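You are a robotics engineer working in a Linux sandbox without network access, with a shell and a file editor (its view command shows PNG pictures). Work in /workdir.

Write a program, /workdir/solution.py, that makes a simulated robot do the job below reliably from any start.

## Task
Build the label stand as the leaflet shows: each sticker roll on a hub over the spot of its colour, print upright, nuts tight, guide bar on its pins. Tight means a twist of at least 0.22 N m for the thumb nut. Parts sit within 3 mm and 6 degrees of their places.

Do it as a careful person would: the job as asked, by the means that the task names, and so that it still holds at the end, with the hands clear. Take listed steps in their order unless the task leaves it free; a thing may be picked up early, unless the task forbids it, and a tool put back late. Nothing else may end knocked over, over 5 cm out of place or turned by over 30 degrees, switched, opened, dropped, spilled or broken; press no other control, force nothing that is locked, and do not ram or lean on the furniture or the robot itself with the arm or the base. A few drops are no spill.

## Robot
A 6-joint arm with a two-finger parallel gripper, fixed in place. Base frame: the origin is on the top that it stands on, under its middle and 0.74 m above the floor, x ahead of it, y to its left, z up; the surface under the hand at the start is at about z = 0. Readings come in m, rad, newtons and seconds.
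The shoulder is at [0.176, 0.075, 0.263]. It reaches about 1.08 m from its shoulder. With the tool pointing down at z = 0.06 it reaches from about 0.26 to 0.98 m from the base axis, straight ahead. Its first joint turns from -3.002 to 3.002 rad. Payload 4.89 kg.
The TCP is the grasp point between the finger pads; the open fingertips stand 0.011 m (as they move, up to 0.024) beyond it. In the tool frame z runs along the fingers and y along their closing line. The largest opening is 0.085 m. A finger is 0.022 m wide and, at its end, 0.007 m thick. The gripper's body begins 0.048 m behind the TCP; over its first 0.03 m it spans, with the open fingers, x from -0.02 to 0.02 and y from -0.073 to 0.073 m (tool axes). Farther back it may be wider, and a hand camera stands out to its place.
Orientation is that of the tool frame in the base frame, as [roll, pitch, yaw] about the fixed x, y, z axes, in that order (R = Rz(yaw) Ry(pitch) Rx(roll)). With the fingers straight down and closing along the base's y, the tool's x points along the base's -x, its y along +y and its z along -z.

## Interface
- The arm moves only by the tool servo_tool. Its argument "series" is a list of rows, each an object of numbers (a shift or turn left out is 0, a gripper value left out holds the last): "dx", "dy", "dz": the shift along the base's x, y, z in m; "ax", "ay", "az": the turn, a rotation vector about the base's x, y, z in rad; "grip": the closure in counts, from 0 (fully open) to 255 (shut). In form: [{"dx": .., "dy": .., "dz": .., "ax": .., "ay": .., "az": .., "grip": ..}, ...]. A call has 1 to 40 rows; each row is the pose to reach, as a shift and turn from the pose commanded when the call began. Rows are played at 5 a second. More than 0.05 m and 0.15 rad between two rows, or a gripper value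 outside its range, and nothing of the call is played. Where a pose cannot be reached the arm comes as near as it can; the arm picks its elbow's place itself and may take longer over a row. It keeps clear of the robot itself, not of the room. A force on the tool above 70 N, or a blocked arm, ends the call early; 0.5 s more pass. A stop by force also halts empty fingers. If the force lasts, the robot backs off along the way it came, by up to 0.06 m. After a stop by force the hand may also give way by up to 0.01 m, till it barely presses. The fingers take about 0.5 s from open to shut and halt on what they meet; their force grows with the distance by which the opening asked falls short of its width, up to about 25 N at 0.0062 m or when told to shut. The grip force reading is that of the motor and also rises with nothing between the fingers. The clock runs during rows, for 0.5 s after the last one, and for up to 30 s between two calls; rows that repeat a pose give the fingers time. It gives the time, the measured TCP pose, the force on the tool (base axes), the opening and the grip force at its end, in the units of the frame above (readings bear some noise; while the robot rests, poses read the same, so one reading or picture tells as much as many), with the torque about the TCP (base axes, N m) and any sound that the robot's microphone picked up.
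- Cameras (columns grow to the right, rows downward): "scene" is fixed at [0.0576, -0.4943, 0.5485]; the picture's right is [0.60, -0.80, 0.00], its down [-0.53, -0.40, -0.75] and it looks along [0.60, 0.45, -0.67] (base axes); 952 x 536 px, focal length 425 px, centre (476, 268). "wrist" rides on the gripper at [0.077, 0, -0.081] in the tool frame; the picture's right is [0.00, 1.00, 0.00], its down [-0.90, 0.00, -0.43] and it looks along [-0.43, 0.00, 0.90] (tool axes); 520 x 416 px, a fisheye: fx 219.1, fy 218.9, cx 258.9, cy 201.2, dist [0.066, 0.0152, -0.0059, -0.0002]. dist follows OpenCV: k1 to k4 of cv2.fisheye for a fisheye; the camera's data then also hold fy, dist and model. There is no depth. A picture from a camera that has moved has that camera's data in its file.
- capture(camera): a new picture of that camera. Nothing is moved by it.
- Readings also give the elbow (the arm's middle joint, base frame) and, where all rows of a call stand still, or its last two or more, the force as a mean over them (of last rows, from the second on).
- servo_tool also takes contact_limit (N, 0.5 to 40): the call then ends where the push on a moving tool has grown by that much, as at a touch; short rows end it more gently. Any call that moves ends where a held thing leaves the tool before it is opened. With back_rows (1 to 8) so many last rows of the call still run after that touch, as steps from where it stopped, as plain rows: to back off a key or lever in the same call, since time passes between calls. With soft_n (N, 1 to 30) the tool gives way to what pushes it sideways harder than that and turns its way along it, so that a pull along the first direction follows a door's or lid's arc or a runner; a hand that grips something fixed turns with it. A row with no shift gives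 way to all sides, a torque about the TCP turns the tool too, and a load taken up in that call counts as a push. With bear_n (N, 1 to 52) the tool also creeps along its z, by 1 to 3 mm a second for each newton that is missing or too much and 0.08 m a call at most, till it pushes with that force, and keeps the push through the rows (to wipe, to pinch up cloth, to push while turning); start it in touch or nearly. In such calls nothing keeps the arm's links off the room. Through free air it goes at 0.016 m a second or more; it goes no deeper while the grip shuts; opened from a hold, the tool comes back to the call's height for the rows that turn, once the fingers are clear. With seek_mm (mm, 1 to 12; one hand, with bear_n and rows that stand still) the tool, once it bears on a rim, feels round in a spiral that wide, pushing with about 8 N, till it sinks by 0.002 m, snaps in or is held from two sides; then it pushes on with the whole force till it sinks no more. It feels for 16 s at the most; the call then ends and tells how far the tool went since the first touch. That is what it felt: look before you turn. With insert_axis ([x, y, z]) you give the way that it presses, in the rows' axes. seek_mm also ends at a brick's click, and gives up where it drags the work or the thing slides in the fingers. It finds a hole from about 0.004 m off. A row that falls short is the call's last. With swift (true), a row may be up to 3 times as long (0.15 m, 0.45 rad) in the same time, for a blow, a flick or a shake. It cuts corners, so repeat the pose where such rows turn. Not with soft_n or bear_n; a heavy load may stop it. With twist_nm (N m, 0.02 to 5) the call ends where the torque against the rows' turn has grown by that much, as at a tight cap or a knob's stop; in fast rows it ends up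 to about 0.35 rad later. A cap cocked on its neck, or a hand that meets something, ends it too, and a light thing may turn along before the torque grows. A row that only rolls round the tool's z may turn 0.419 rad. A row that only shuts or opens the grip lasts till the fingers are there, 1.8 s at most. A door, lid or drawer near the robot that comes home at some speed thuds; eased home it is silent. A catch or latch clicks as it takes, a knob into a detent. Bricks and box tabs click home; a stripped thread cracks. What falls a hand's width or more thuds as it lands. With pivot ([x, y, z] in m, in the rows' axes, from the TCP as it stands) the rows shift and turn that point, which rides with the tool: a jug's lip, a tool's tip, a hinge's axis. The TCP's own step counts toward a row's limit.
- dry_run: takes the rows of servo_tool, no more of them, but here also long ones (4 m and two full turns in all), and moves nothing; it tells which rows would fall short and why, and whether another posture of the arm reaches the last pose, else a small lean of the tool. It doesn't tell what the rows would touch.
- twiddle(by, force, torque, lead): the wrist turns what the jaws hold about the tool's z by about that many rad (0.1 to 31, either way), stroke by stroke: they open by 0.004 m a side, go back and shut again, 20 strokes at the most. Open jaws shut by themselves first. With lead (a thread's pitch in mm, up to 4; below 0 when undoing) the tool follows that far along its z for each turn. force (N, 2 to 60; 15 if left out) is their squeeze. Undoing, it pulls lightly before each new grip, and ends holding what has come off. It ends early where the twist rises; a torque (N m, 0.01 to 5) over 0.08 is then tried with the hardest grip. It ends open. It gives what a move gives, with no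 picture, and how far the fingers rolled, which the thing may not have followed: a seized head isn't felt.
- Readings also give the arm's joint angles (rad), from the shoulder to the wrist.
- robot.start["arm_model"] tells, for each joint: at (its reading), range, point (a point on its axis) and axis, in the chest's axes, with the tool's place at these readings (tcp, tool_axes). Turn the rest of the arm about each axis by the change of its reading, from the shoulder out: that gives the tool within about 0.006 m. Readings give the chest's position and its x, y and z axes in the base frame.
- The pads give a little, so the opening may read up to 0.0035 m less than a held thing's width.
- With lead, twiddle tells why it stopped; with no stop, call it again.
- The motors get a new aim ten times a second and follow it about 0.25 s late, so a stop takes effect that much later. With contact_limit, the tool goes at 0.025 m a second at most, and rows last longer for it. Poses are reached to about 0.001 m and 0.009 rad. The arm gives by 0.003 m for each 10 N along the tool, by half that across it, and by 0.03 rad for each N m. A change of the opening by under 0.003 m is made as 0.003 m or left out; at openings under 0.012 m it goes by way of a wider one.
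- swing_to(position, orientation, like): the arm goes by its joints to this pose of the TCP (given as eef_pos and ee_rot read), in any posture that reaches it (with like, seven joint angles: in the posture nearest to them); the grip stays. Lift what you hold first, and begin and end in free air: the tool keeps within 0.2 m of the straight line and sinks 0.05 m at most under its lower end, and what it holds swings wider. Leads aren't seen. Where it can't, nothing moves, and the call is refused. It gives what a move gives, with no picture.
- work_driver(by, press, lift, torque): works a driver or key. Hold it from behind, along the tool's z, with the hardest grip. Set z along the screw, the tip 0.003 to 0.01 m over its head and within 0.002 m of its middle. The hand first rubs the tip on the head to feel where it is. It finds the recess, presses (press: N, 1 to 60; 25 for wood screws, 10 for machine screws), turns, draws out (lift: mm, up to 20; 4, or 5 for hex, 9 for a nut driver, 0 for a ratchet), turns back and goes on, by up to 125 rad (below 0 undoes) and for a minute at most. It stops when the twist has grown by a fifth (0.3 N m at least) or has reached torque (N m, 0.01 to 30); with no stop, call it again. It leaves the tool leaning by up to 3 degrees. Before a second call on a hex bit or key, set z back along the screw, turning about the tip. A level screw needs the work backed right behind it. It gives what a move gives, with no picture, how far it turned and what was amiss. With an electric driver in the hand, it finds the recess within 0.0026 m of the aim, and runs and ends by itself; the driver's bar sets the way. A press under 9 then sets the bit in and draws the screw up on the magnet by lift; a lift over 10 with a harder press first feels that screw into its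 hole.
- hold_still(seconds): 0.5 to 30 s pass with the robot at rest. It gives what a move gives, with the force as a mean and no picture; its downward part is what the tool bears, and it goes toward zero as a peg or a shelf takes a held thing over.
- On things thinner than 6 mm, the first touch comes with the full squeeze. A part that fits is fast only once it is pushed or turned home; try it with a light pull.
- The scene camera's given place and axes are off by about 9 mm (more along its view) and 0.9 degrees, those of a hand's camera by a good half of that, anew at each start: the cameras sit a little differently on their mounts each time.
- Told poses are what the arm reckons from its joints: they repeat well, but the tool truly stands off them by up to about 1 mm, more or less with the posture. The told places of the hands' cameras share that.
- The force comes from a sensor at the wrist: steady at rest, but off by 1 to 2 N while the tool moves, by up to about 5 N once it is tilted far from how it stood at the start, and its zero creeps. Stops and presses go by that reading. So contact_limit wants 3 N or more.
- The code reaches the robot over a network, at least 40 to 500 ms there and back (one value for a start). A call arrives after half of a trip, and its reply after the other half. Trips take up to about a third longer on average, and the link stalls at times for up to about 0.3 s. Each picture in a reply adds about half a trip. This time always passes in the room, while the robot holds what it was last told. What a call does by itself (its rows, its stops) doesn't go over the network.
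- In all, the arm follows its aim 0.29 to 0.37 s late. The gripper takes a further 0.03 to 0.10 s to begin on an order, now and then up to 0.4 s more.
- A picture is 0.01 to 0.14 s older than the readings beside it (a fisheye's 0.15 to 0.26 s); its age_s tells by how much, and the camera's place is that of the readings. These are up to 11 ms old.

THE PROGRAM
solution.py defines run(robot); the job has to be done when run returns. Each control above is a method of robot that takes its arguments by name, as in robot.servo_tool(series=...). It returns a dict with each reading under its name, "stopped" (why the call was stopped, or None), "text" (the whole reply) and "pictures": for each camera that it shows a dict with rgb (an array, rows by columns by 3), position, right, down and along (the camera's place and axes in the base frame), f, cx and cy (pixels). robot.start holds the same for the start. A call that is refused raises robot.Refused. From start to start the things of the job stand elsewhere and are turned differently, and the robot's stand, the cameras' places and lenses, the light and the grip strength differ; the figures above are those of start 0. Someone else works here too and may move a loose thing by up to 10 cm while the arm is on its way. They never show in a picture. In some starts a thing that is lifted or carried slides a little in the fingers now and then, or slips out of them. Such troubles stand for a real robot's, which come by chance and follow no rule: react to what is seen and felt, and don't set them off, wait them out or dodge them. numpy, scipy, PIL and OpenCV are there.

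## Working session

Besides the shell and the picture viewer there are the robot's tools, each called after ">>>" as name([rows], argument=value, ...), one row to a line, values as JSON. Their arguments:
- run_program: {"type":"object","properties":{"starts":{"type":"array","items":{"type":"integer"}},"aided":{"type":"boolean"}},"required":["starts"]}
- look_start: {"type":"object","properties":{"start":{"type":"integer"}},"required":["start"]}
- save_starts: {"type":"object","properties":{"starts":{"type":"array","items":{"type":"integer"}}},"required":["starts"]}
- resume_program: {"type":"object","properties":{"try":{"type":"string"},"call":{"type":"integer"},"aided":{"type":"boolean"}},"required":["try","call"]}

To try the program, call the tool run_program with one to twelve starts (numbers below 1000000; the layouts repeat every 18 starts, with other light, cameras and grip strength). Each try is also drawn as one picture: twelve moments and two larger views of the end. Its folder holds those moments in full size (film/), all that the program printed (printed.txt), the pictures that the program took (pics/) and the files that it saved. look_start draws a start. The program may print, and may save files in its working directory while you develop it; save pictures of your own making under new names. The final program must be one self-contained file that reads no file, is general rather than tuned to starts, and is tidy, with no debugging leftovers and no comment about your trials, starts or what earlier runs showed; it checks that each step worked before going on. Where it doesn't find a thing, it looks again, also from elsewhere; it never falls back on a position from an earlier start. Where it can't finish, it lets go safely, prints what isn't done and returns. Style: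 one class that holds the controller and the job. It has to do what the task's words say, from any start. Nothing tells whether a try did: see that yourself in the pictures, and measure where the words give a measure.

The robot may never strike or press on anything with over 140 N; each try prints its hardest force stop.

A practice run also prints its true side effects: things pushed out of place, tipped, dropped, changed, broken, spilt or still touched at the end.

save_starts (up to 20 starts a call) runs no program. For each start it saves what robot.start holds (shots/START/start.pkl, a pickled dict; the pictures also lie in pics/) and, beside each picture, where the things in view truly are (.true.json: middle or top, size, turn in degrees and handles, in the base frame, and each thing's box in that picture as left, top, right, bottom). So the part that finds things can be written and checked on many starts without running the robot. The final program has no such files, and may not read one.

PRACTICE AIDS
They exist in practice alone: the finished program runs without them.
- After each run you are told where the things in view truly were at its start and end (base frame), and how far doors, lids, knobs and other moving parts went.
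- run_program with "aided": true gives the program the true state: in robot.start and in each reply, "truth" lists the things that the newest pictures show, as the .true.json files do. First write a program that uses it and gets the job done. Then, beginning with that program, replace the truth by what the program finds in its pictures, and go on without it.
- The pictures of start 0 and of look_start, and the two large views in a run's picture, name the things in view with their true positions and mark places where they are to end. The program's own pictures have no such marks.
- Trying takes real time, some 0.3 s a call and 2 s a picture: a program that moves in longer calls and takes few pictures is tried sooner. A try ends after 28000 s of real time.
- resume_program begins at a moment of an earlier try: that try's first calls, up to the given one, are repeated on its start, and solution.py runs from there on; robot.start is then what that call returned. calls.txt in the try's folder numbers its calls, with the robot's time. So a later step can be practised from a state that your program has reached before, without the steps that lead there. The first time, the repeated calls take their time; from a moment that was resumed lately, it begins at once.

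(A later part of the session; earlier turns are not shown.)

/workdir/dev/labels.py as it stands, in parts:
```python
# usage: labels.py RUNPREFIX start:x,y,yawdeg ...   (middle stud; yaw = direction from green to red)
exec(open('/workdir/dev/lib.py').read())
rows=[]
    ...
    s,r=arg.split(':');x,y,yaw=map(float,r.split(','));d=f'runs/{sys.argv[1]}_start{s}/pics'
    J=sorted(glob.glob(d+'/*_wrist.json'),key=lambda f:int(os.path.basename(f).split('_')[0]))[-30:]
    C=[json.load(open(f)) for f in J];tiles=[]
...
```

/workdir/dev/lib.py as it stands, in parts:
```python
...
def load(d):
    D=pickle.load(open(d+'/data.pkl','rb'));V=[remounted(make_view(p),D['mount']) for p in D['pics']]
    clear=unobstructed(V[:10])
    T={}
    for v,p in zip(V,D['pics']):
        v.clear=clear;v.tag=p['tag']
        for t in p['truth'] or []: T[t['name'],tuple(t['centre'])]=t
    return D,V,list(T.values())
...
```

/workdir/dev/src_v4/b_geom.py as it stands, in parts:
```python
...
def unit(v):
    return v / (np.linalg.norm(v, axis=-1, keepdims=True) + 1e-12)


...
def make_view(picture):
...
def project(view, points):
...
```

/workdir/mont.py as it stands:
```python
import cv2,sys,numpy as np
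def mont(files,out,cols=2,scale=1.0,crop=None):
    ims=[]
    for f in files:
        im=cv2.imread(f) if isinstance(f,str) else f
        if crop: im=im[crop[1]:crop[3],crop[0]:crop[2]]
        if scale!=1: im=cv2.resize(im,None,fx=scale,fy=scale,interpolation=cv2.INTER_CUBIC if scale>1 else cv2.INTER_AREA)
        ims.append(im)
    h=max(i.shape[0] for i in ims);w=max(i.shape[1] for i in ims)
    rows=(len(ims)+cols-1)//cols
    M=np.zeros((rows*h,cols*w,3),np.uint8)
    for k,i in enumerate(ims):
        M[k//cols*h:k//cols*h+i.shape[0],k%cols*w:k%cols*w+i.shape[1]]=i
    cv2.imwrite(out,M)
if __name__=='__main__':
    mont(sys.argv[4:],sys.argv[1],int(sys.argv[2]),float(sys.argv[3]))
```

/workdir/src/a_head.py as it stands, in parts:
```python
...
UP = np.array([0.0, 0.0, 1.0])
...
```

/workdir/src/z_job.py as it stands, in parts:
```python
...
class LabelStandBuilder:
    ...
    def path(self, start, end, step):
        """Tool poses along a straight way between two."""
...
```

View /workdir/view/a.png

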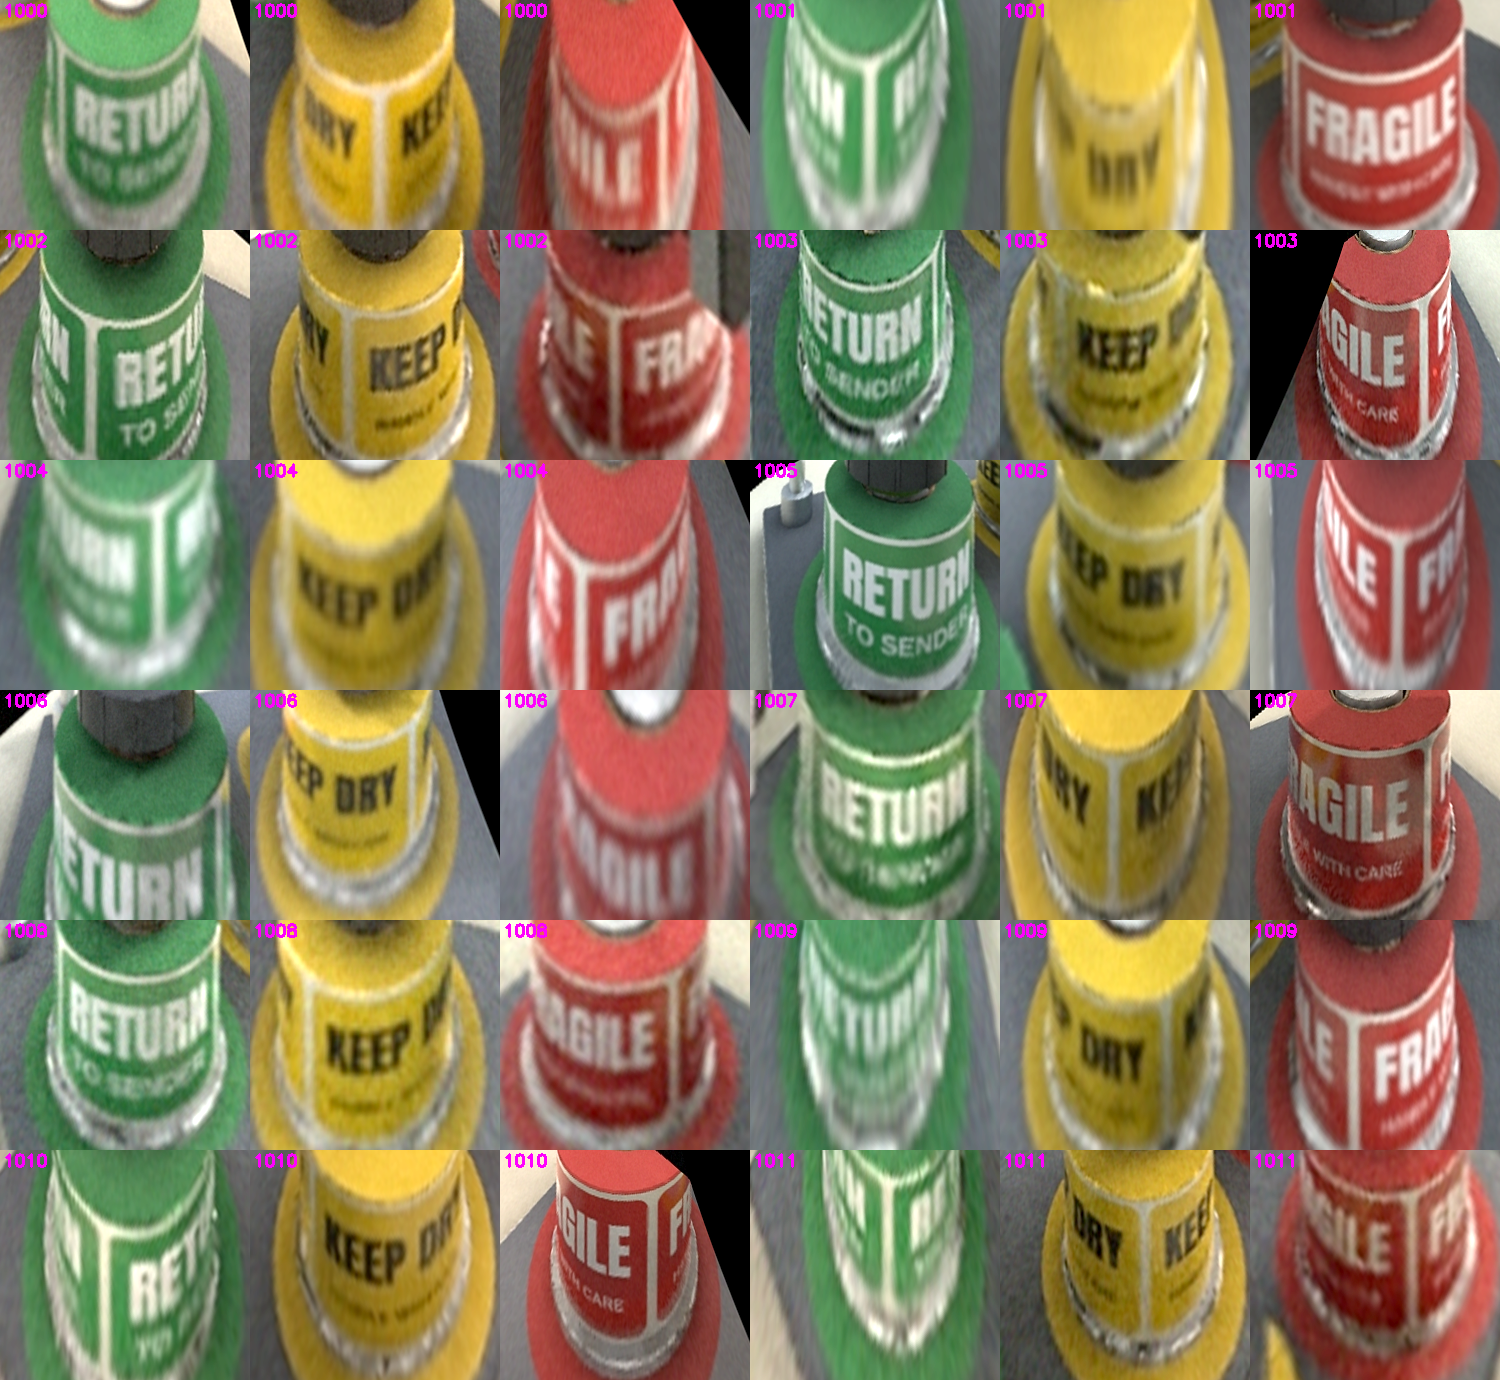

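>>> run_program(starts=[1012,1013,1014,1015,1016,1017,1018,1019,1020,1021,1022,1023])

```text
start 1012: the program ran to its end; ended at 967 s after 349 calls; force stops 0; side effects: none; picture: runs/038_start1012/film.png
truly, at the start (base frame, m): roll hub middle [0.872, -0.179, 0.023], turned 159.0 degrees; sticker roll middle [0.697, -0.121, 0.02], turned 129.0 degrees; roll hub middle [0.958, -0.087, 0.023], turned 85.0 degrees; sticker roll middle [0.442, -0.429, 0.02], turned 64.0 degrees; roll hub middle [0.984, -0.278, 0.023], turned -90.0 degrees; sticker roll middle [0.484, -0.182, 0.02], turned -178.0 degrees; guide bar middle [0.68, -0.376, 0.009], turned 170.0 degrees; thumb nut middle [0.837, -0.033, 0.009], turned 156.0 degrees; thumb nut middle [0.561, 0.034, 0.009], turned -20.0 degrees; thumb nut middle [0.608, -0.107, 0.009], turned -155.0 degrees; handheld scanner middle [0.345, -0.235, 0.011], turned -179.0 degrees; handheld scanner middle [0.26, -0.235, 0.011], turned -178.0 degrees; label stand base middle [0.68, -0.27, 0.037], turned -180.0 degrees; battery pack middle [0.335, -0.375, 0.011], turned 176.0 degrees
truly, at the end (base frame, m): roll hub middle [0.594, -0.282, 0.036], turned 158.0 degrees; sticker roll middle [0.764, -0.283, 0.037], turned 8.0 degrees; roll hub middle [0.679, -0.283, 0.036], turned 84.0 degrees; sticker roll middle [0.68, -0.283, 0.037], turned 33.0 degrees; roll hub middle [0.764, -0.283, 0.036], turned -120.0 degrees; sticker roll middle [0.594, -0.282, 0.037], turned -179.0 degrees; guide bar middle [0.679, -0.228, 0.036], turned 180.0 degrees; thumb nut middle [0.764, -0.283, 0.068], turned 139.0 degrees; thumb nut middle [0.594, -0.282, 0.068], turned -40.0 degrees; thumb nut middle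 [0.679, -0.282, 0.068], turned -174.0 degrees; label stand base middle [0.679, -0.268, 0.037], turned 180.0 degrees; leaflet middle [0.715, -0.558, 0.133], turned -178.0 degrees
The label stand is built.

start 1013: the program ran to its end; ended at 1063 s after 350 calls; force stops 0; side effects: none; picture: runs/038_start1013/film.png
truly, at the start (base frame, m): roll hub middle [0.772, -0.183, 0.023], turned 142.0 degrees; sticker roll middle [0.36, -0.316, 0.02], turned 163.0 degrees; roll hub middle [0.902, -0.25, 0.023], turned 84.0 degrees; sticker roll middle [0.332, -0.408, 0.02], turned -13.0 degrees; roll hub middle [0.804, -0.433, 0.023], turned 57.0 degrees; sticker roll middle [0.397, -0.095, 0.02], turned -133.0 degrees; guide bar middle [0.571, -0.393, 0.009], turned 178.0 degrees; thumb nut middle [0.585, -0.028, 0.009], turned 163.0 degrees; thumb nut middle [0.599, -0.121, 0.009], turned 74.0 degrees; thumb nut middle [0.516, -0.157, 0.009], turned 115.0 degrees; label stand base middle [0.58, -0.27, 0.037], turned -180.0 degrees
truly, at the end (base frame, m): roll hub middle [0.494, -0.282, 0.036], turned 142.0 degrees; sticker roll middle [0.663, -0.282, 0.037], turned 178.0 degrees; roll hub middle [0.664, -0.282, 0.036], turned 85.0 degrees; sticker roll middle [0.578, -0.282, 0.037], turned -29.0 degrees; roll hub middle [0.579, -0.282, 0.036], turned 11.0 degrees; sticker roll middle [0.494, -0.282, 0.037], turned -134.0 degrees; guide bar middle [0.579, -0.228, 0.036], turned 180.0 degrees; thumb nut middle [0.579, -0.282, 0.068], turned 146.0 degrees; thumb nut middle [0.664, -0.282, 0.068], turned 61.0 degrees; thumb nut middle [0.494, -0.281, 0.068], turned 103.0 degrees; label stand base middle [0.579, -0.268, 0.037],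 turned 180.0 degrees; leaflet middle [0.532, -0.559, 0.133], turned -179.0 degrees
The label stand is built.

start 1014: the program ran to its end; ended at 1178 s after 438 calls; force stops 0; side effects: none; picture: runs/038_start1014/film.png
truly, at the start (base frame, m): roll hub middle [0.715, -0.209, 0.023], turned 122.0 degrees; sticker roll middle [0.481, -0.011, 0.02], turned 170.0 degrees; roll hub middle [0.723, -0.328, 0.023], turned 92.0 degrees; sticker roll middle [0.292, -0.287, 0.02], turned 48.0 degrees; roll hub middle [0.842, -0.28, 0.023], turned -87.0 degrees; sticker roll middle [0.353, -0.09, 0.02], turned 74.0 degrees; guide bar middle [0.55, -0.381, 0.009], turned 173.0 degrees; thumb nut middle [0.821, -0.094, 0.009], turned 32.0 degrees; thumb nut middle [0.336, -0.38, 0.009], turned -27.0 degrees; thumb nut middle [0.447, -0.153, 0.009], turned 29.0 degrees; label stand base middle [0.53, -0.27, 0.037], turned -180.0 degrees; leaflet middle [0.532, -0.536, 0.133], turned 175.0 degrees; handheld scanner middle [0.195, -0.235, 0.011], turned -179.0 degrees; battery pack middle [0.185, -0.375, 0.011], turned 176.0 degrees
truly, at the end (base frame, m): roll hub middle [0.444, -0.281, 0.036], turned 122.0 degrees; sticker roll middle [0.614, -0.282, 0.037], turned 155.0 degrees; roll hub middle [0.529, -0.281, 0.036], turned 91.0 degrees; sticker roll middle [0.529, -0.281, 0.037], turned 118.0 degrees; roll hub middle [0.614, -0.282, 0.036], turned -88.0 degrees; sticker roll middle [0.444, -0.281, 0.037], turned 73.0 degrees; guide bar middle [0.53, -0.228, 0.036], turned 179.0 degrees; thumb nut middle [0.614, -0.282, 0.068], turned 16.0 degrees; thumb nut middle [0.529, -0.281, 0.068], turned -42.0 degrees; thumb nut middle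 [0.444, -0.28, 0.068], turned 14.0 degrees; label stand base middle [0.529, -0.267, 0.037], turned 179.0 degrees; leaflet middle [0.532, -0.536, 0.133], turned 175.0 degrees
Step for the roll: the roll slipped out of the fingers.
Step for the guide bar: the guide bar slipped out of the fingers.
The label stand is built.

start 1015: the program ran to its end; ended at 1099 s after 411 calls; force stops 0; side effects: none; picture: runs/038_start1015/film.png
truly, at the start (base frame, m): roll hub middle [0.726, -0.353, 0.023], turned 129.0 degrees; sticker roll middle [0.285, -0.136, 0.02], turned 166.0 degrees; roll hub middle [0.866, -0.262, 0.023], turned 97.0 degrees; sticker roll middle [0.294, -0.267, 0.02], turned -173.0 degrees; roll hub middle [0.713, -0.165, 0.023], turned 99.0 degrees; sticker roll middle [0.386, -0.024, 0.02], turned -11.0 degrees; guide bar middle [0.548, -0.351, 0.009], turned 161.0 degrees; thumb nut middle [0.792, -0.258, 0.009], turned 8.0 degrees; thumb nut middle [0.559, -0.039, 0.009], turned -76.0 degrees; thumb nut middle [0.414, -0.096, 0.009], turned -103.0 degrees; battery pack middle [0.185, -0.325, 0.011], turned 176.0 degrees; battery pack middle [0.1, -0.325, 0.011], turned 179.0 degrees; handheld scanner middle [0.195, -0.185, 0.011], turned -179.0 degrees; handheld scanner middle [0.11, -0.185, 0.011], turned -178.0 degrees; leaflet middle [-0.15, -0.514, 0.133], turned -180.0 degrees; leaflet middle [0.548, -0.516, 0.133], turned 180.0 degrees
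truly, at the end (base frame, m): roll hub middle [0.529, -0.232, 0.036], turned 143.0 degrees; sticker roll middle [0.614, -0.233, 0.037], turned 170.0 degrees; roll hub middle [0.614, -0.232, 0.036], turned 96.0 degrees; sticker roll middle [0.528, -0.231, 0.037], turned 172.0 degrees; roll hub middle [0.444, -0.23, 0.036], turned 98.0 degrees; sticker roll middle [0.443, -0.23, 0.037], turned 53.0 degrees; guide bar middle [0.529, -0.178, 0.036], turned 179.0 degrees; thumb nut middle [0.614, -0.232, 0.068], turned -7.0 degrees; thumb nut middle [0.529, -0.231, 0.068], turned -93.0 degrees; thumb nut middle [0.444, -0.231, 0.068], turned -125.0 degrees; label stand base middle [0.529, -0.217, 0.037], turned 180.0 degrees; leaflet middle [0.548, -0.516, 0.133], turned 180.0 degrees
Step for the roll: the roll slipped out of the fingers.
The label stand is built.

start 1016: the program ran to its end; ended at 1134 s after 420 calls; force stops 0; side effects: none; picture: runs/038_start1016/film.png
truly, at the start (base frame, m): roll hub middle [0.181, 0.761, 0.023], turned 93.0 degrees; sticker roll middle [0.062, 0.483, 0.02], turned 40.0 degrees; roll hub middle [0.07, 0.646, 0.023], turned 64.0 degrees; sticker roll middle [0.485, 0.315, 0.02], turned 4.0 degrees; roll hub middle [0.393, 0.861, 0.023], turned 71.0 degrees; sticker roll middle [0.06, 0.324, 0.02], turned 174.0 degrees; guide bar middle [0.352, 0.495, 0.009], turned -90.0 degrees; thumb nut middle [0.18, 0.886, 0.009], turned -158.0 degrees; thumb nut middle [0.048, 0.737, 0.009], turned -56.0 degrees; thumb nut middle [0.162, 0.38, 0.009], turned 7.0 degrees; leaflet middle [0.564, 0.58, 0.133], turned -90.0 degrees; battery pack middle [0.375, 0.235, 0.011], turned -94.0 degrees; label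 stand base middle [0.27, 0.58, 0.037], turned -90.0 degrees; battery pack middle [0.375, 0.15, 0.011], turned -91.0 degrees; handheld scanner middle [0.235, 0.245, 0.011], turned -89.0 degrees
truly, at the end (base frame, m): roll hub middle [0.283, 0.579, 0.036], turned 89.0 degrees; sticker roll middle [0.284, 0.664, 0.037], turned 71.0 degrees; roll hub middle [0.283, 0.495, 0.036], turned -74.0 degrees; sticker roll middle [0.284, 0.579, 0.037], turned 4.0 degrees; roll hub middle [0.284, 0.665, 0.036], turned 71.0 degrees; sticker roll middle [0.282, 0.494, 0.037], turned -172.0 degrees; guide bar middle [0.229, 0.579, 0.036], turned -90.0 degrees; thumb nut middle [0.284, 0.664, 0.068], turned -179.0 degrees; thumb nut middle [0.283, 0.579, 0.068], turned -65.0 degrees; thumb nut middle [0.282, 0.494, 0.068], turned -6.0 degrees; label stand base middle [0.269, 0.579, 0.037], turned -91.0 degrees; leaflet middle [0.564, 0.58, 0.133], turned -90.0 degrees
Step for the hub: the hub slipped out of the fingers.
Step for the roll: the roll slipped out of the fingers.
The label stand is built.

start 1017: the program ran to its end; ended at 1098 s after 372 calls; force stops 0; side effects: none; picture: runs/038_start1017/film.png
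truly, at the start (base frame, m): roll hub middle [0.532, -0.415, 0.023], turned -142.0 degrees; sticker roll middle [0.323, -0.244, 0.02], turned 65.0 degrees; roll hub middle [0.601, 0.005, 0.023], turned 162.0 degrees; sticker roll middle [0.497, -0.101, 0.02], turned 169.0 degrees; roll hub middle [0.817, -0.335, 0.023], turned -118.0 degrees; sticker roll middle [0.316, -0.158, 0.02], turned -169.0 degrees; guide bar middle [0.349, -0.411, 0.009], turned 179.0 degrees; thumb nut middle [0.377, 0.005, 0.009], turned -101.0 degrees; thumb nut middle [0.593, -0.144, 0.009], turned 118.0 degrees; thumb nut middle [0.396, -0.073, 0.009], turned -7.0 degrees; battery pack middle [0.185, -0.375, 0.011], turned 176.0 degrees; battery pack middle [0.1, -0.375, 0.011], turned 179.0 degrees; handheld scanner middle [0.195, -0.235, 0.011], turned -179.0 degrees; handheld scanner middle [0.11, -0.235, 0.011], turned -178.0 degrees; leaflet middle [-0.15, -0.564, 0.133], turned -180.0 degrees; scanner dock middle [-0.15, -0.23, 0.025], turned -180.0 degrees
truly, at the end (base frame, m): roll hub middle [0.613, -0.282, 0.036], turned -142.0 degrees; sticker roll middle [0.612, -0.282, 0.037], turned 19.0 degrees; roll hub middle [0.444, -0.278, 0.036], turned 161.0 degrees; sticker roll middle [0.528, -0.28, 0.037], turned 151.0 degrees; roll hub middle [0.528, -0.28, 0.036], turned -119.0 degrees; sticker roll middle [0.442, -0.278, 0.037], turned -170.0 degrees; guide bar middle [0.53, -0.226, 0.036], turned 179.0 degrees; thumb nut middle [0.443, -0.278, 0.068], turned -108.0 degrees; thumb nut middle [0.613, -0.282, 0.068], turned 113.0 degrees; thumb nut middle [0.528, -0.28, 0.068], turned -24.0 degrees; label stand base middle [0.529, -0.266, 0.037], turned 179.0 degrees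; leaflet middle [0.529, -0.572, 0.133], turned -180.0 degrees
The label stand is built.

start 1018: the program ran to its end; ended at 1162 s after 447 calls; force stops 0; side effects: none; picture: runs/038_start1018/film.png
truly, at the start (base frame, m): roll hub middle [0.606, 0.008, 0.023], turned 153.0 degrees; sticker roll middle [0.389, -0.163, 0.02], turned 5.0 degrees; roll hub middle [0.816, -0.09, 0.023], turned 77.0 degrees; sticker roll middle [0.322, -0.371, 0.02], turned 85.0 degrees; roll hub middle [0.764, -0.272, 0.023], turned -142.0 degrees; sticker roll middle [0.338, -0.063, 0.02], turned -150.0 degrees; guide bar middle [0.834, -0.289, 0.009], turned 91.0 degrees; thumb nut middle [0.65, -0.119, 0.009], turned 159.0 degrees; thumb nut middle [0.464, -0.097, 0.009], turned -139.0 degrees; thumb nut middle [0.597, -0.338, 0.009], turned 74.0 degrees; label stand base middle [0.58, -0.22, 0.037], turned -180.0 degrees; leaflet middle [0.58, -0.514, 0.133], turned -180.0 degrees; handheld scanner middle [0.245, -0.185, 0.011], turned -179.0 degrees; battery pack middle [0.235, -0.325, 0.011], turned 176.0 degrees; handheld scanner middle [0.16, -0.185, 0.011], turned -178.0 degrees; battery pack middle [0.15, -0.325, 0.011], turned 179.0 degrees
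truly, at the end (base frame, m): roll hub middle [0.494, -0.231, 0.036], turned 153.0 degrees; sticker roll middle [0.663, -0.233, 0.037], turned 7.0 degrees; roll hub middle [0.663, -0.233, 0.036], turned 75.0 degrees; sticker roll middle [0.579, -0.232, 0.037], turned -4.0 degrees; roll hub middle [0.579, -0.232, 0.036], turned -142.0 degrees; sticker roll middle [0.494, -0.232, 0.037], turned -151.0 degrees; guide bar middle [0.579, -0.178, 0.036], turned 0.0 degrees; thumb nut middle [0.579, -0.232, 0.068], turned 144.0 degrees; thumb nut middle [0.494, -0.231, 0.068], turned 117.0 degrees; thumb nut middle [0.664, -0.233, 0.068], turned 57.0 degrees; label stand base middle [0.579, -0.218, 0.037], turned 180.0 degrees; leaflet middle [0.58, -0.514, 0.133], turned -180.0 degrees
Step for the roll: the roll slipped out of the fingers.
Step for the nut: the nut slipped out of the fingers.
The label stand is built.

start 1019: the program ran to its end; ended at 1037 s after 391 calls; force stops 0; side effects: none; picture: runs/038_start1019/film.png
truly, at the start (base frame, m): roll hub middle [0.492, -0.692, 0.023], turned -105.0 degrees; sticker roll middle [0.468, -0.472, 0.02], turned -102.0 degrees; roll hub middle [0.357, -0.887, 0.023], turned 133.0 degrees; sticker roll middle [0.08, -0.565, 0.02], turned -172.0 degrees; roll hub middle [0.535, -0.601, 0.023], turned 29.0 degrees; sticker roll middle [0.17, -0.453, 0.02], turned -50.0 degrees; guide bar middle [0.228, -0.745, 0.009], turned -36.0 degrees; thumb nut middle [0.435, -0.869, 0.009], turned 138.0 degrees; thumb nut middle [0.271, -0.363, 0.009], turned 7.0 degrees; thumb nut middle [0.182, -0.346, 0.009], turned 156.0 degrees
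truly, at the end (base frame, m): roll hub middle [0.28, -0.609, 0.036], turned -105.0 degrees; sticker roll middle [0.34, -0.67, 0.037], turned -132.0 degrees; roll hub middle [0.34, -0.67, 0.036], turned 133.0 degrees; sticker roll middle [0.281, -0.61, 0.037], turned -178.0 degrees; roll hub middle [0.221, -0.549, 0.036], turned 27.0 degrees; sticker roll middle [0.22, -0.548, 0.037], turned -51.0 degrees; guide bar middle [0.319, -0.571, 0.036], turned -45.0 degrees; thumb nut middle [0.34, -0.669, 0.068], turned 134.0 degrees; thumb nut middle [0.28, -0.609, 0.068], turned -18.0 degrees; thumb nut middle [0.221, -0.548, 0.068], turned 136.0 degrees; label stand base middle [0.29, -0.599, 0.037], turned 134.0 degrees; leaflet middle [0.068, -0.8, 0.133], turned 134.0 degrees
Step for the nut: the nut slipped out of the fingers.
The label stand is built.

start 1020: the program ran to its end; ended at 1120 s after 357 calls; force stops 0; side effects: none; picture: runs/038_start1020/film.png
truly, at the start (base frame, m): roll hub middle [0.836, -0.101, 0.023], turned -92.0 degrees; sticker roll middle [0.717, -0.075, 0.02], turned 72.0 degrees; roll hub middle [0.925, -0.129, 0.023], turned -55.0 degrees; sticker roll middle [0.527, -0.382, 0.02], turned -89.0 degrees; roll hub middle [1.031, -0.214, 0.023], turned -84.0 degrees; sticker roll middle [0.625, -0.383, 0.02], turned 117.0 degrees; guide bar middle [0.82, -0.395, 0.009], turned 176.0 degrees; thumb nut middle [0.707, -0.148, 0.009], turned -94.0 degrees; thumb nut middle [0.541, -0.304, 0.009], turned 28.0 degrees; thumb nut middle [0.515, -0.118, 0.009], turned 163.0 degrees; battery pack middle [0.435, -0.375, 0.011], turned 176.0 degrees; battery pack middle [0.35, -0.375, 0.011], turned 179.0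 degrees; handheld scanner middle [0.445, -0.235, 0.011], turned -179.0 degrees; handheld scanner middle [0.36, -0.235, 0.011], turned -178.0 degrees; leaflet middle [0.1, -0.564, 0.133], turned -180.0 degrees; leaflet middle [0.739, -0.556, 0.133], turned 178.0 degrees
truly, at the end (base frame, m): roll hub middle [0.694, -0.282, 0.036], turned -93.0 degrees; sticker roll middle [0.864, -0.283, 0.037], turned -4.0 degrees; roll hub middle [0.779, -0.283, 0.036], turned -55.0 degrees; sticker roll middle [0.779, -0.283, 0.037], turned -149.0 degrees; roll hub middle [0.864, -0.284, 0.036], turned -55.0 degrees; sticker roll middle [0.695, -0.283, 0.037], turned 117.0 degrees; guide bar middle [0.779, -0.229, 0.036], turned 179.0 degrees; thumb nut middle [0.864, -0.283, 0.068], turned -108.0 degrees; thumb nut middle [0.779, -0.283, 0.068], turned 29.0 degrees; thumb nut middle [0.694, -0.282, 0.068], turned 148.0 degrees; label stand base middle [0.779, -0.269, 0.037], turned 180.0 degrees; leaflet middle [0.739, -0.556, 0.133], turned 178.0 degrees
The label stand is built.

start 1021: the program ran to its end; ended at 1173 s after 347 calls; force stops 0; side effects: none; picture: runs/038_start1021/film.png
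truly, at the start (base frame, m): roll hub middle [0.885, -0.309, 0.023], turned 18.0 degrees; sticker roll middle [0.714, -0.143, 0.02], turned -118.0 degrees; roll hub middle [0.812, -0.074, 0.023], turned -5.0 degrees; sticker roll middle [0.422, -0.193, 0.02], turned 88.0 degrees; roll hub middle [0.999, -0.207, 0.023], turned -36.0 degrees; sticker roll middle [0.493, -0.476, 0.02], turned -159.0 degrees; guide bar middle [0.644, -0.381, 0.009], turned -10.0 degrees; thumb nut middle [0.584, -0.125, 0.009], turned -172.0 degrees; thumb nut middle [0.824, -0.385, 0.009], turned 101.0 degrees; thumb nut middle [0.863, -0.186, 0.009], turned -16.0 degrees; handheld scanner middle [0.345, -0.235, 0.011], turned -179.0 degrees; handheld scanner middle [0.26, -0.235, 0.011], turned -178.0 degrees
truly, at the end (base frame, m): roll hub middle [0.679, -0.282, 0.036], turned 18.0 degrees; sticker roll middle [0.764, -0.283, 0.037], turned -164.0 degrees; roll hub middle [0.593, -0.282, 0.036], turned -6.0 degrees; sticker roll middle [0.68, -0.281, 0.037], turned -63.0 degrees; roll hub middle [0.764, -0.283, 0.036], turned -67.0 degrees; sticker roll middle [0.593, -0.282, 0.037], turned -175.0 degrees; guide bar middle [0.679, -0.228, 0.036], turned -1.0 degrees; thumb nut middle [0.594, -0.281, 0.068], turned 173.0 degrees; thumb nut middle [0.764, -0.283, 0.068], turned 89.0 degrees; thumb nut middle [0.679, -0.282, 0.068], turned -31.0 degrees; label stand base middle [0.679, -0.268, 0.037], turned 179.0 degrees; leaflet middle [0.77, -0.563, 0.133], turned 178.0 degrees
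The label stand is built.

start 1022: the program ran to its end; ended at 1030 s after 359 calls; force stops 0; side effects: none; picture: runs/038_start1022/film.png
truly, at the start (base frame, m): roll hub middle [0.784, -0.221, 0.023], turned -91.0 degrees; sticker roll middle [0.312, -0.123, 0.02], turned -167.0 degrees; roll hub middle [0.638, -0.045, 0.023], turned 45.0 degrees; sticker roll middle [0.263, -0.326, 0.02], turned 55.0 degrees; roll hub middle [0.81, -0.331, 0.023], turned 49.0 degrees; sticker roll middle [0.392, 0.021, 0.02], turned -173.0 degrees; guide bar middle [0.539, -0.344, 0.009], turned 21.0 degrees; thumb nut middle [0.556, -0.078, 0.009], turned 67.0 degrees; thumb nut middle [0.388, -0.069, 0.009], turned 151.0 degrees; thumb nut middle [0.272, -0.201, 0.009], turned 133.0 degrees
truly, at the end (base frame, m): roll hub middle [0.525, -0.232, 0.036], turned -91.0 degrees; sticker roll middle [0.609, -0.233, 0.037], turned 177.0 degrees; roll hub middle [0.44, -0.231, 0.036], turned 43.0 degrees; sticker roll middle [0.525, -0.232, 0.037], turned 39.0 degrees; roll hub middle [0.61, -0.232, 0.036], turned 48.0 degrees; sticker roll middle [0.439, -0.231, 0.037], turned 96.0 degrees; guide bar middle [0.525, -0.178, 0.036], turned -1.0 degrees; thumb nut middle [0.61, -0.233, 0.068], turned 47.0 degrees; thumb nut middle [0.525, -0.232, 0.068], turned 135.0 degrees; thumb nut middle [0.44, -0.231, 0.068], turned 166.0 degrees; label stand base middle [0.525, -0.218, 0.037], turned 179.0 degrees; leaflet middle [0.533, -0.518, 0.133], turned 179.0 degrees
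The label stand is built.

start 1023: the program ran to its end; ended at 977 s after 350 calls; force stops 0; side effects: none; picture: runs/038_start1023/film.png
truly, at the start (base frame, m): roll hub middle [0.875, -0.245, 0.023], turned 71.0 degrees; sticker roll middle [0.57, -0.119, 0.02], turned -15.0 degrees; roll hub middle [0.77, -0.114, 0.023], turned -54.0 degrees; sticker roll middle [0.488, -0.381, 0.02], turned -45.0 degrees; roll hub middle [0.978, -0.312, 0.023], turned 83.0 degrees; sticker roll middle [0.473, -0.113, 0.02], turned -21.0 degrees; guide bar middle [0.672, -0.399, 0.009], turned 166.0 degrees; thumb nut middle [0.997, -0.205, 0.009], turned 80.0 degrees; thumb nut middle [0.65, -0.15, 0.009], turned -47.0 degrees; thumb nut middle [0.494, -0.272, 0.009], turned 49.0 degrees; handheld scanner middle [0.345, -0.235, 0.011], turned -179.0 degrees; label stand base middle [0.68, -0.27, 0.037], turned -180.0 degrees; handheld scanner middle [0.26, -0.235, 0.011], turned -178.0 degrees; battery pack middle [0.335, -0.375, 0.011], turned 176.0 degrees
truly, at the end (base frame, m): roll hub middle [0.678, -0.282, 0.036], turned 70.0 degrees; sticker roll middle [0.762, -0.283, 0.037], turned -91.0 degrees; roll hub middle [0.594, -0.282, 0.036], turned -54.0 degrees; sticker roll middle [0.678, -0.283, 0.037], turned -75.0 degrees; roll hub middle [0.763, -0.283, 0.036], turned 52.0 degrees; sticker roll middle [0.594, -0.281, 0.037], turned -21.0 degrees; guide bar middle [0.679, -0.229, 0.036], turned 180.0 degrees; thumb nut middle [0.764, -0.283, 0.068], turned 64.0 degrees; thumb nut middle [0.679, -0.283, 0.068], turned -69.0 degrees; thumb nut middle [0.594, -0.282, 0.068], turned 24.0 degrees; label stand base middle [0.679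, -0.269, 0.037], turned 179.0 degrees; leaflet middle [0.672, -0.565, 0.133], turned -178.0 degrees
The label stand is built.
```

```bash
cd /workdir && python3 dev/labels.py 038 1012:.679,-.283,0 1013:.579,-.282,0 1014:.529,-.281,0 1015:.529,-.231,0 1016:.283,.579,89.5 1017:.528,-.28,-1 1018:.579,-.232,0 1019:.28,-.609,-45 1020:.779,-.283,0 1021:.679,-.282,0 1022:.525,-.232,0 1023:.679,-.283,0; cmp solution.py runs/038_start1023/solution.py && cmp solution.py runs/037_start1000/solution.py && echo "same file"; echo "slips: $(cat runs/03[78]_*/printed.txt | grep -c slipped) in $(grep -l slipped runs/03[78]_*/printed.txt | wc -l) tries"; cat runs/03[78]_*/printed.txt | sort | uniq -c
```

```text
same file
slips: 14 in 9 tries
      2 Step for the guide bar: the guide bar slipped out of the fingers.
      2 Step for the hub: no loose hub is to be seen.
      1 Step for the hub: the hub is not seen in the fingers.
      3 Step for the hub: the hub slipped out of the fingers.
      1 Step for the nut: the nut doesn't sit in its place.
      4 Step for the nut: the nut slipped out of the fingers.
      2 Step for the nut: the stand is not where it was.
      5 Step for the roll: the roll slipped out of the fingers.
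     24 The label stand is built.
```

View /workdir/view/a.png

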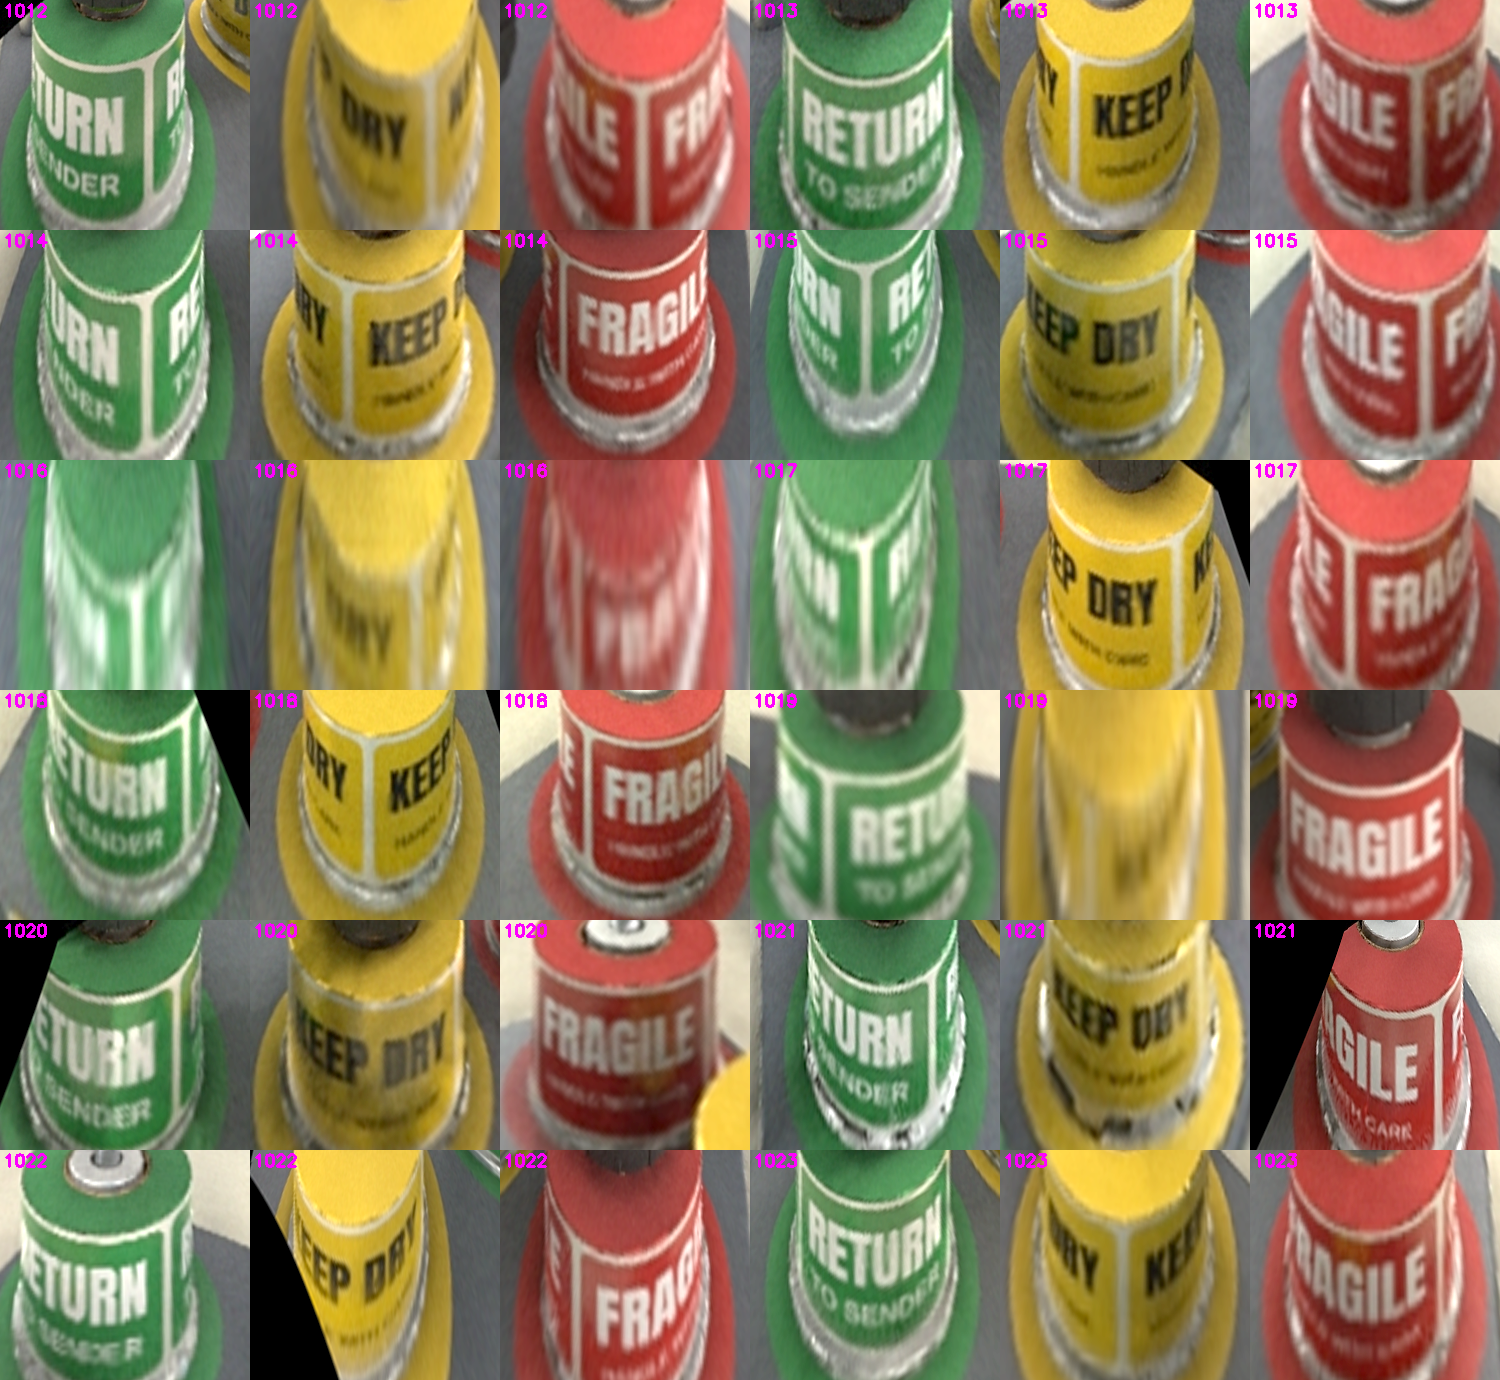

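```bash
cd /workdir && python3 - <<'EOF'
exec(open('/workdir/dev/lib.py').read())
rows=[]
for s,P in (('1016',[.282,.494]),('1016',[.284,.579]),('1016',[.284,.664]),('1019',[.281,-.61])):
    d=f'runs/038_start{s}/pics';P=np.r_[P,0.039]
    J=sorted(glob.glob(d+'/*_wrist.json'),key=lambda f:int(os.path.basename(f).split('_')[0]))[-40:];S=[]
    for f in J:
        c=json.load(open(f));v=make_view(dict(c,rgb=np.full((8,8,3),100.)));q=project(v,P);e=v.position-P;D=np.linalg.norm(e)
        S.append(((0<q[1]<330 and 30<q[0]<490)*np.hypot(*e[:2])/D/D,f,c))
    tiles=[]
    for _,f,c in sorted(S,key=lambda t:-t[0])[:6]:
        rgb=cv2.imread(f[:-4]+'png')[...,::-1];v=make_view(dict(c,rgb=rgb));e=unit((v.position-P)*[1,1,0])
        right=np.cross(UP,e);a,b=np.meshgrid(np.linspace(-.036,.036,250),np.linspace(.034,-.034,240))
        px=project(v,P+e*0.024+a[...,None]*right+b[...,None]*UP).astype(np.float32)
        im=cv2.remap(np.ascontiguousarray(rgb[...,::-1]),px[...,0],px[...,1],cv2.INTER_CUBIC)
        cv2.putText(im,s+' '+os.path.basename(f)[:3],(3,16),0,0.55,(255,0,255),2);tiles.append(im)
    rows.append(np.hstack(tiles))
cv2.imwrite('view/a.png',np.vstack(rows))
EOF
```

```text
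(no output)
```

View /workdir/view/a.png

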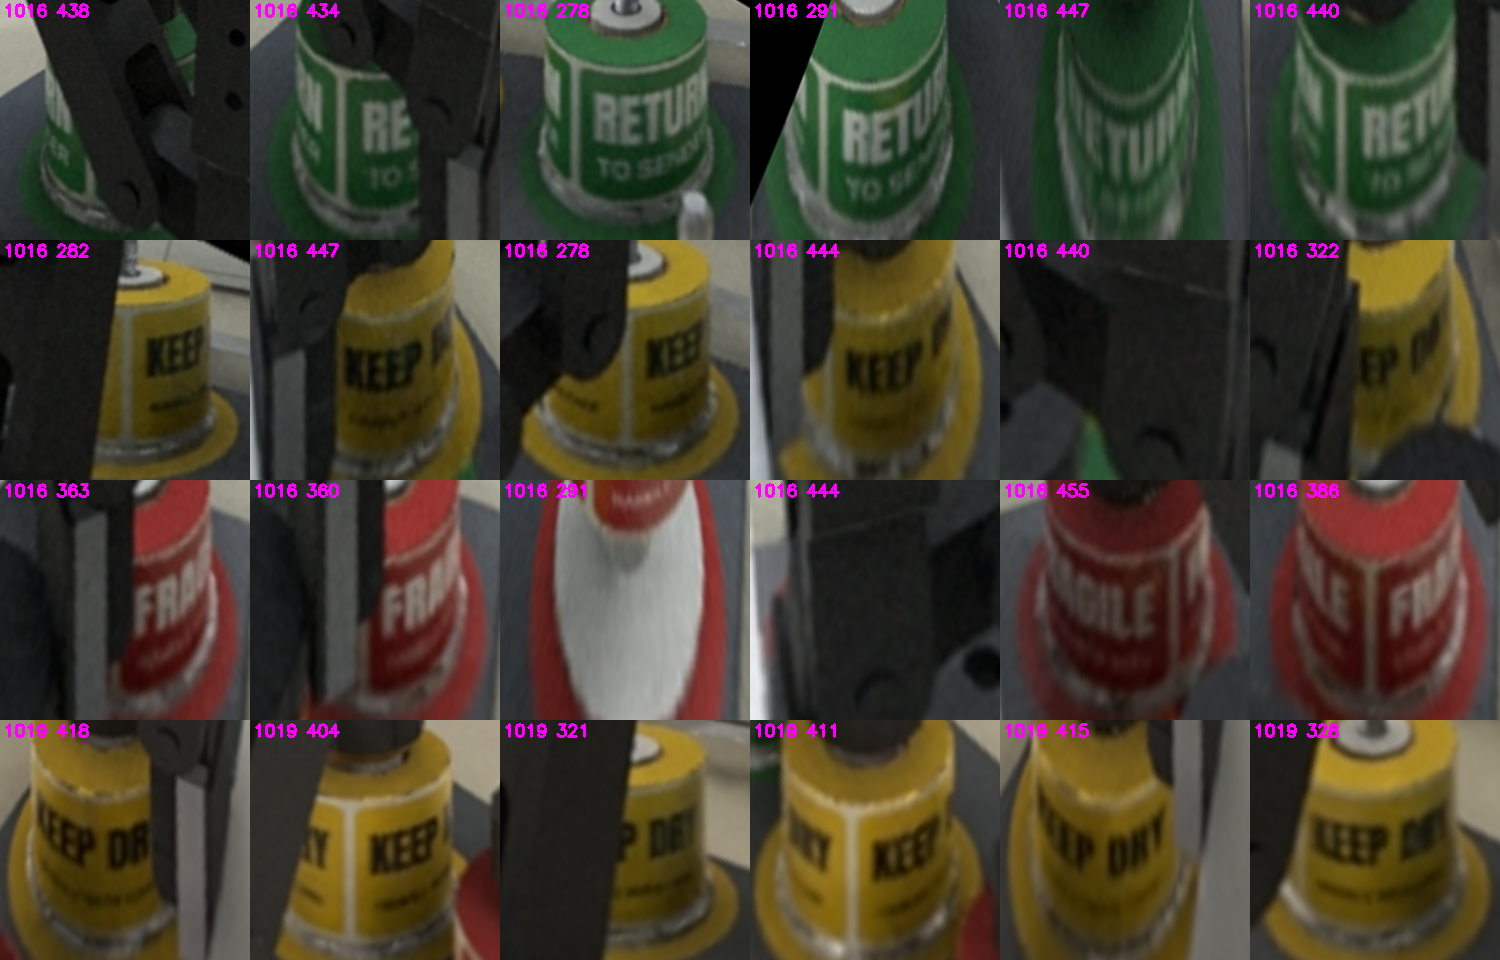

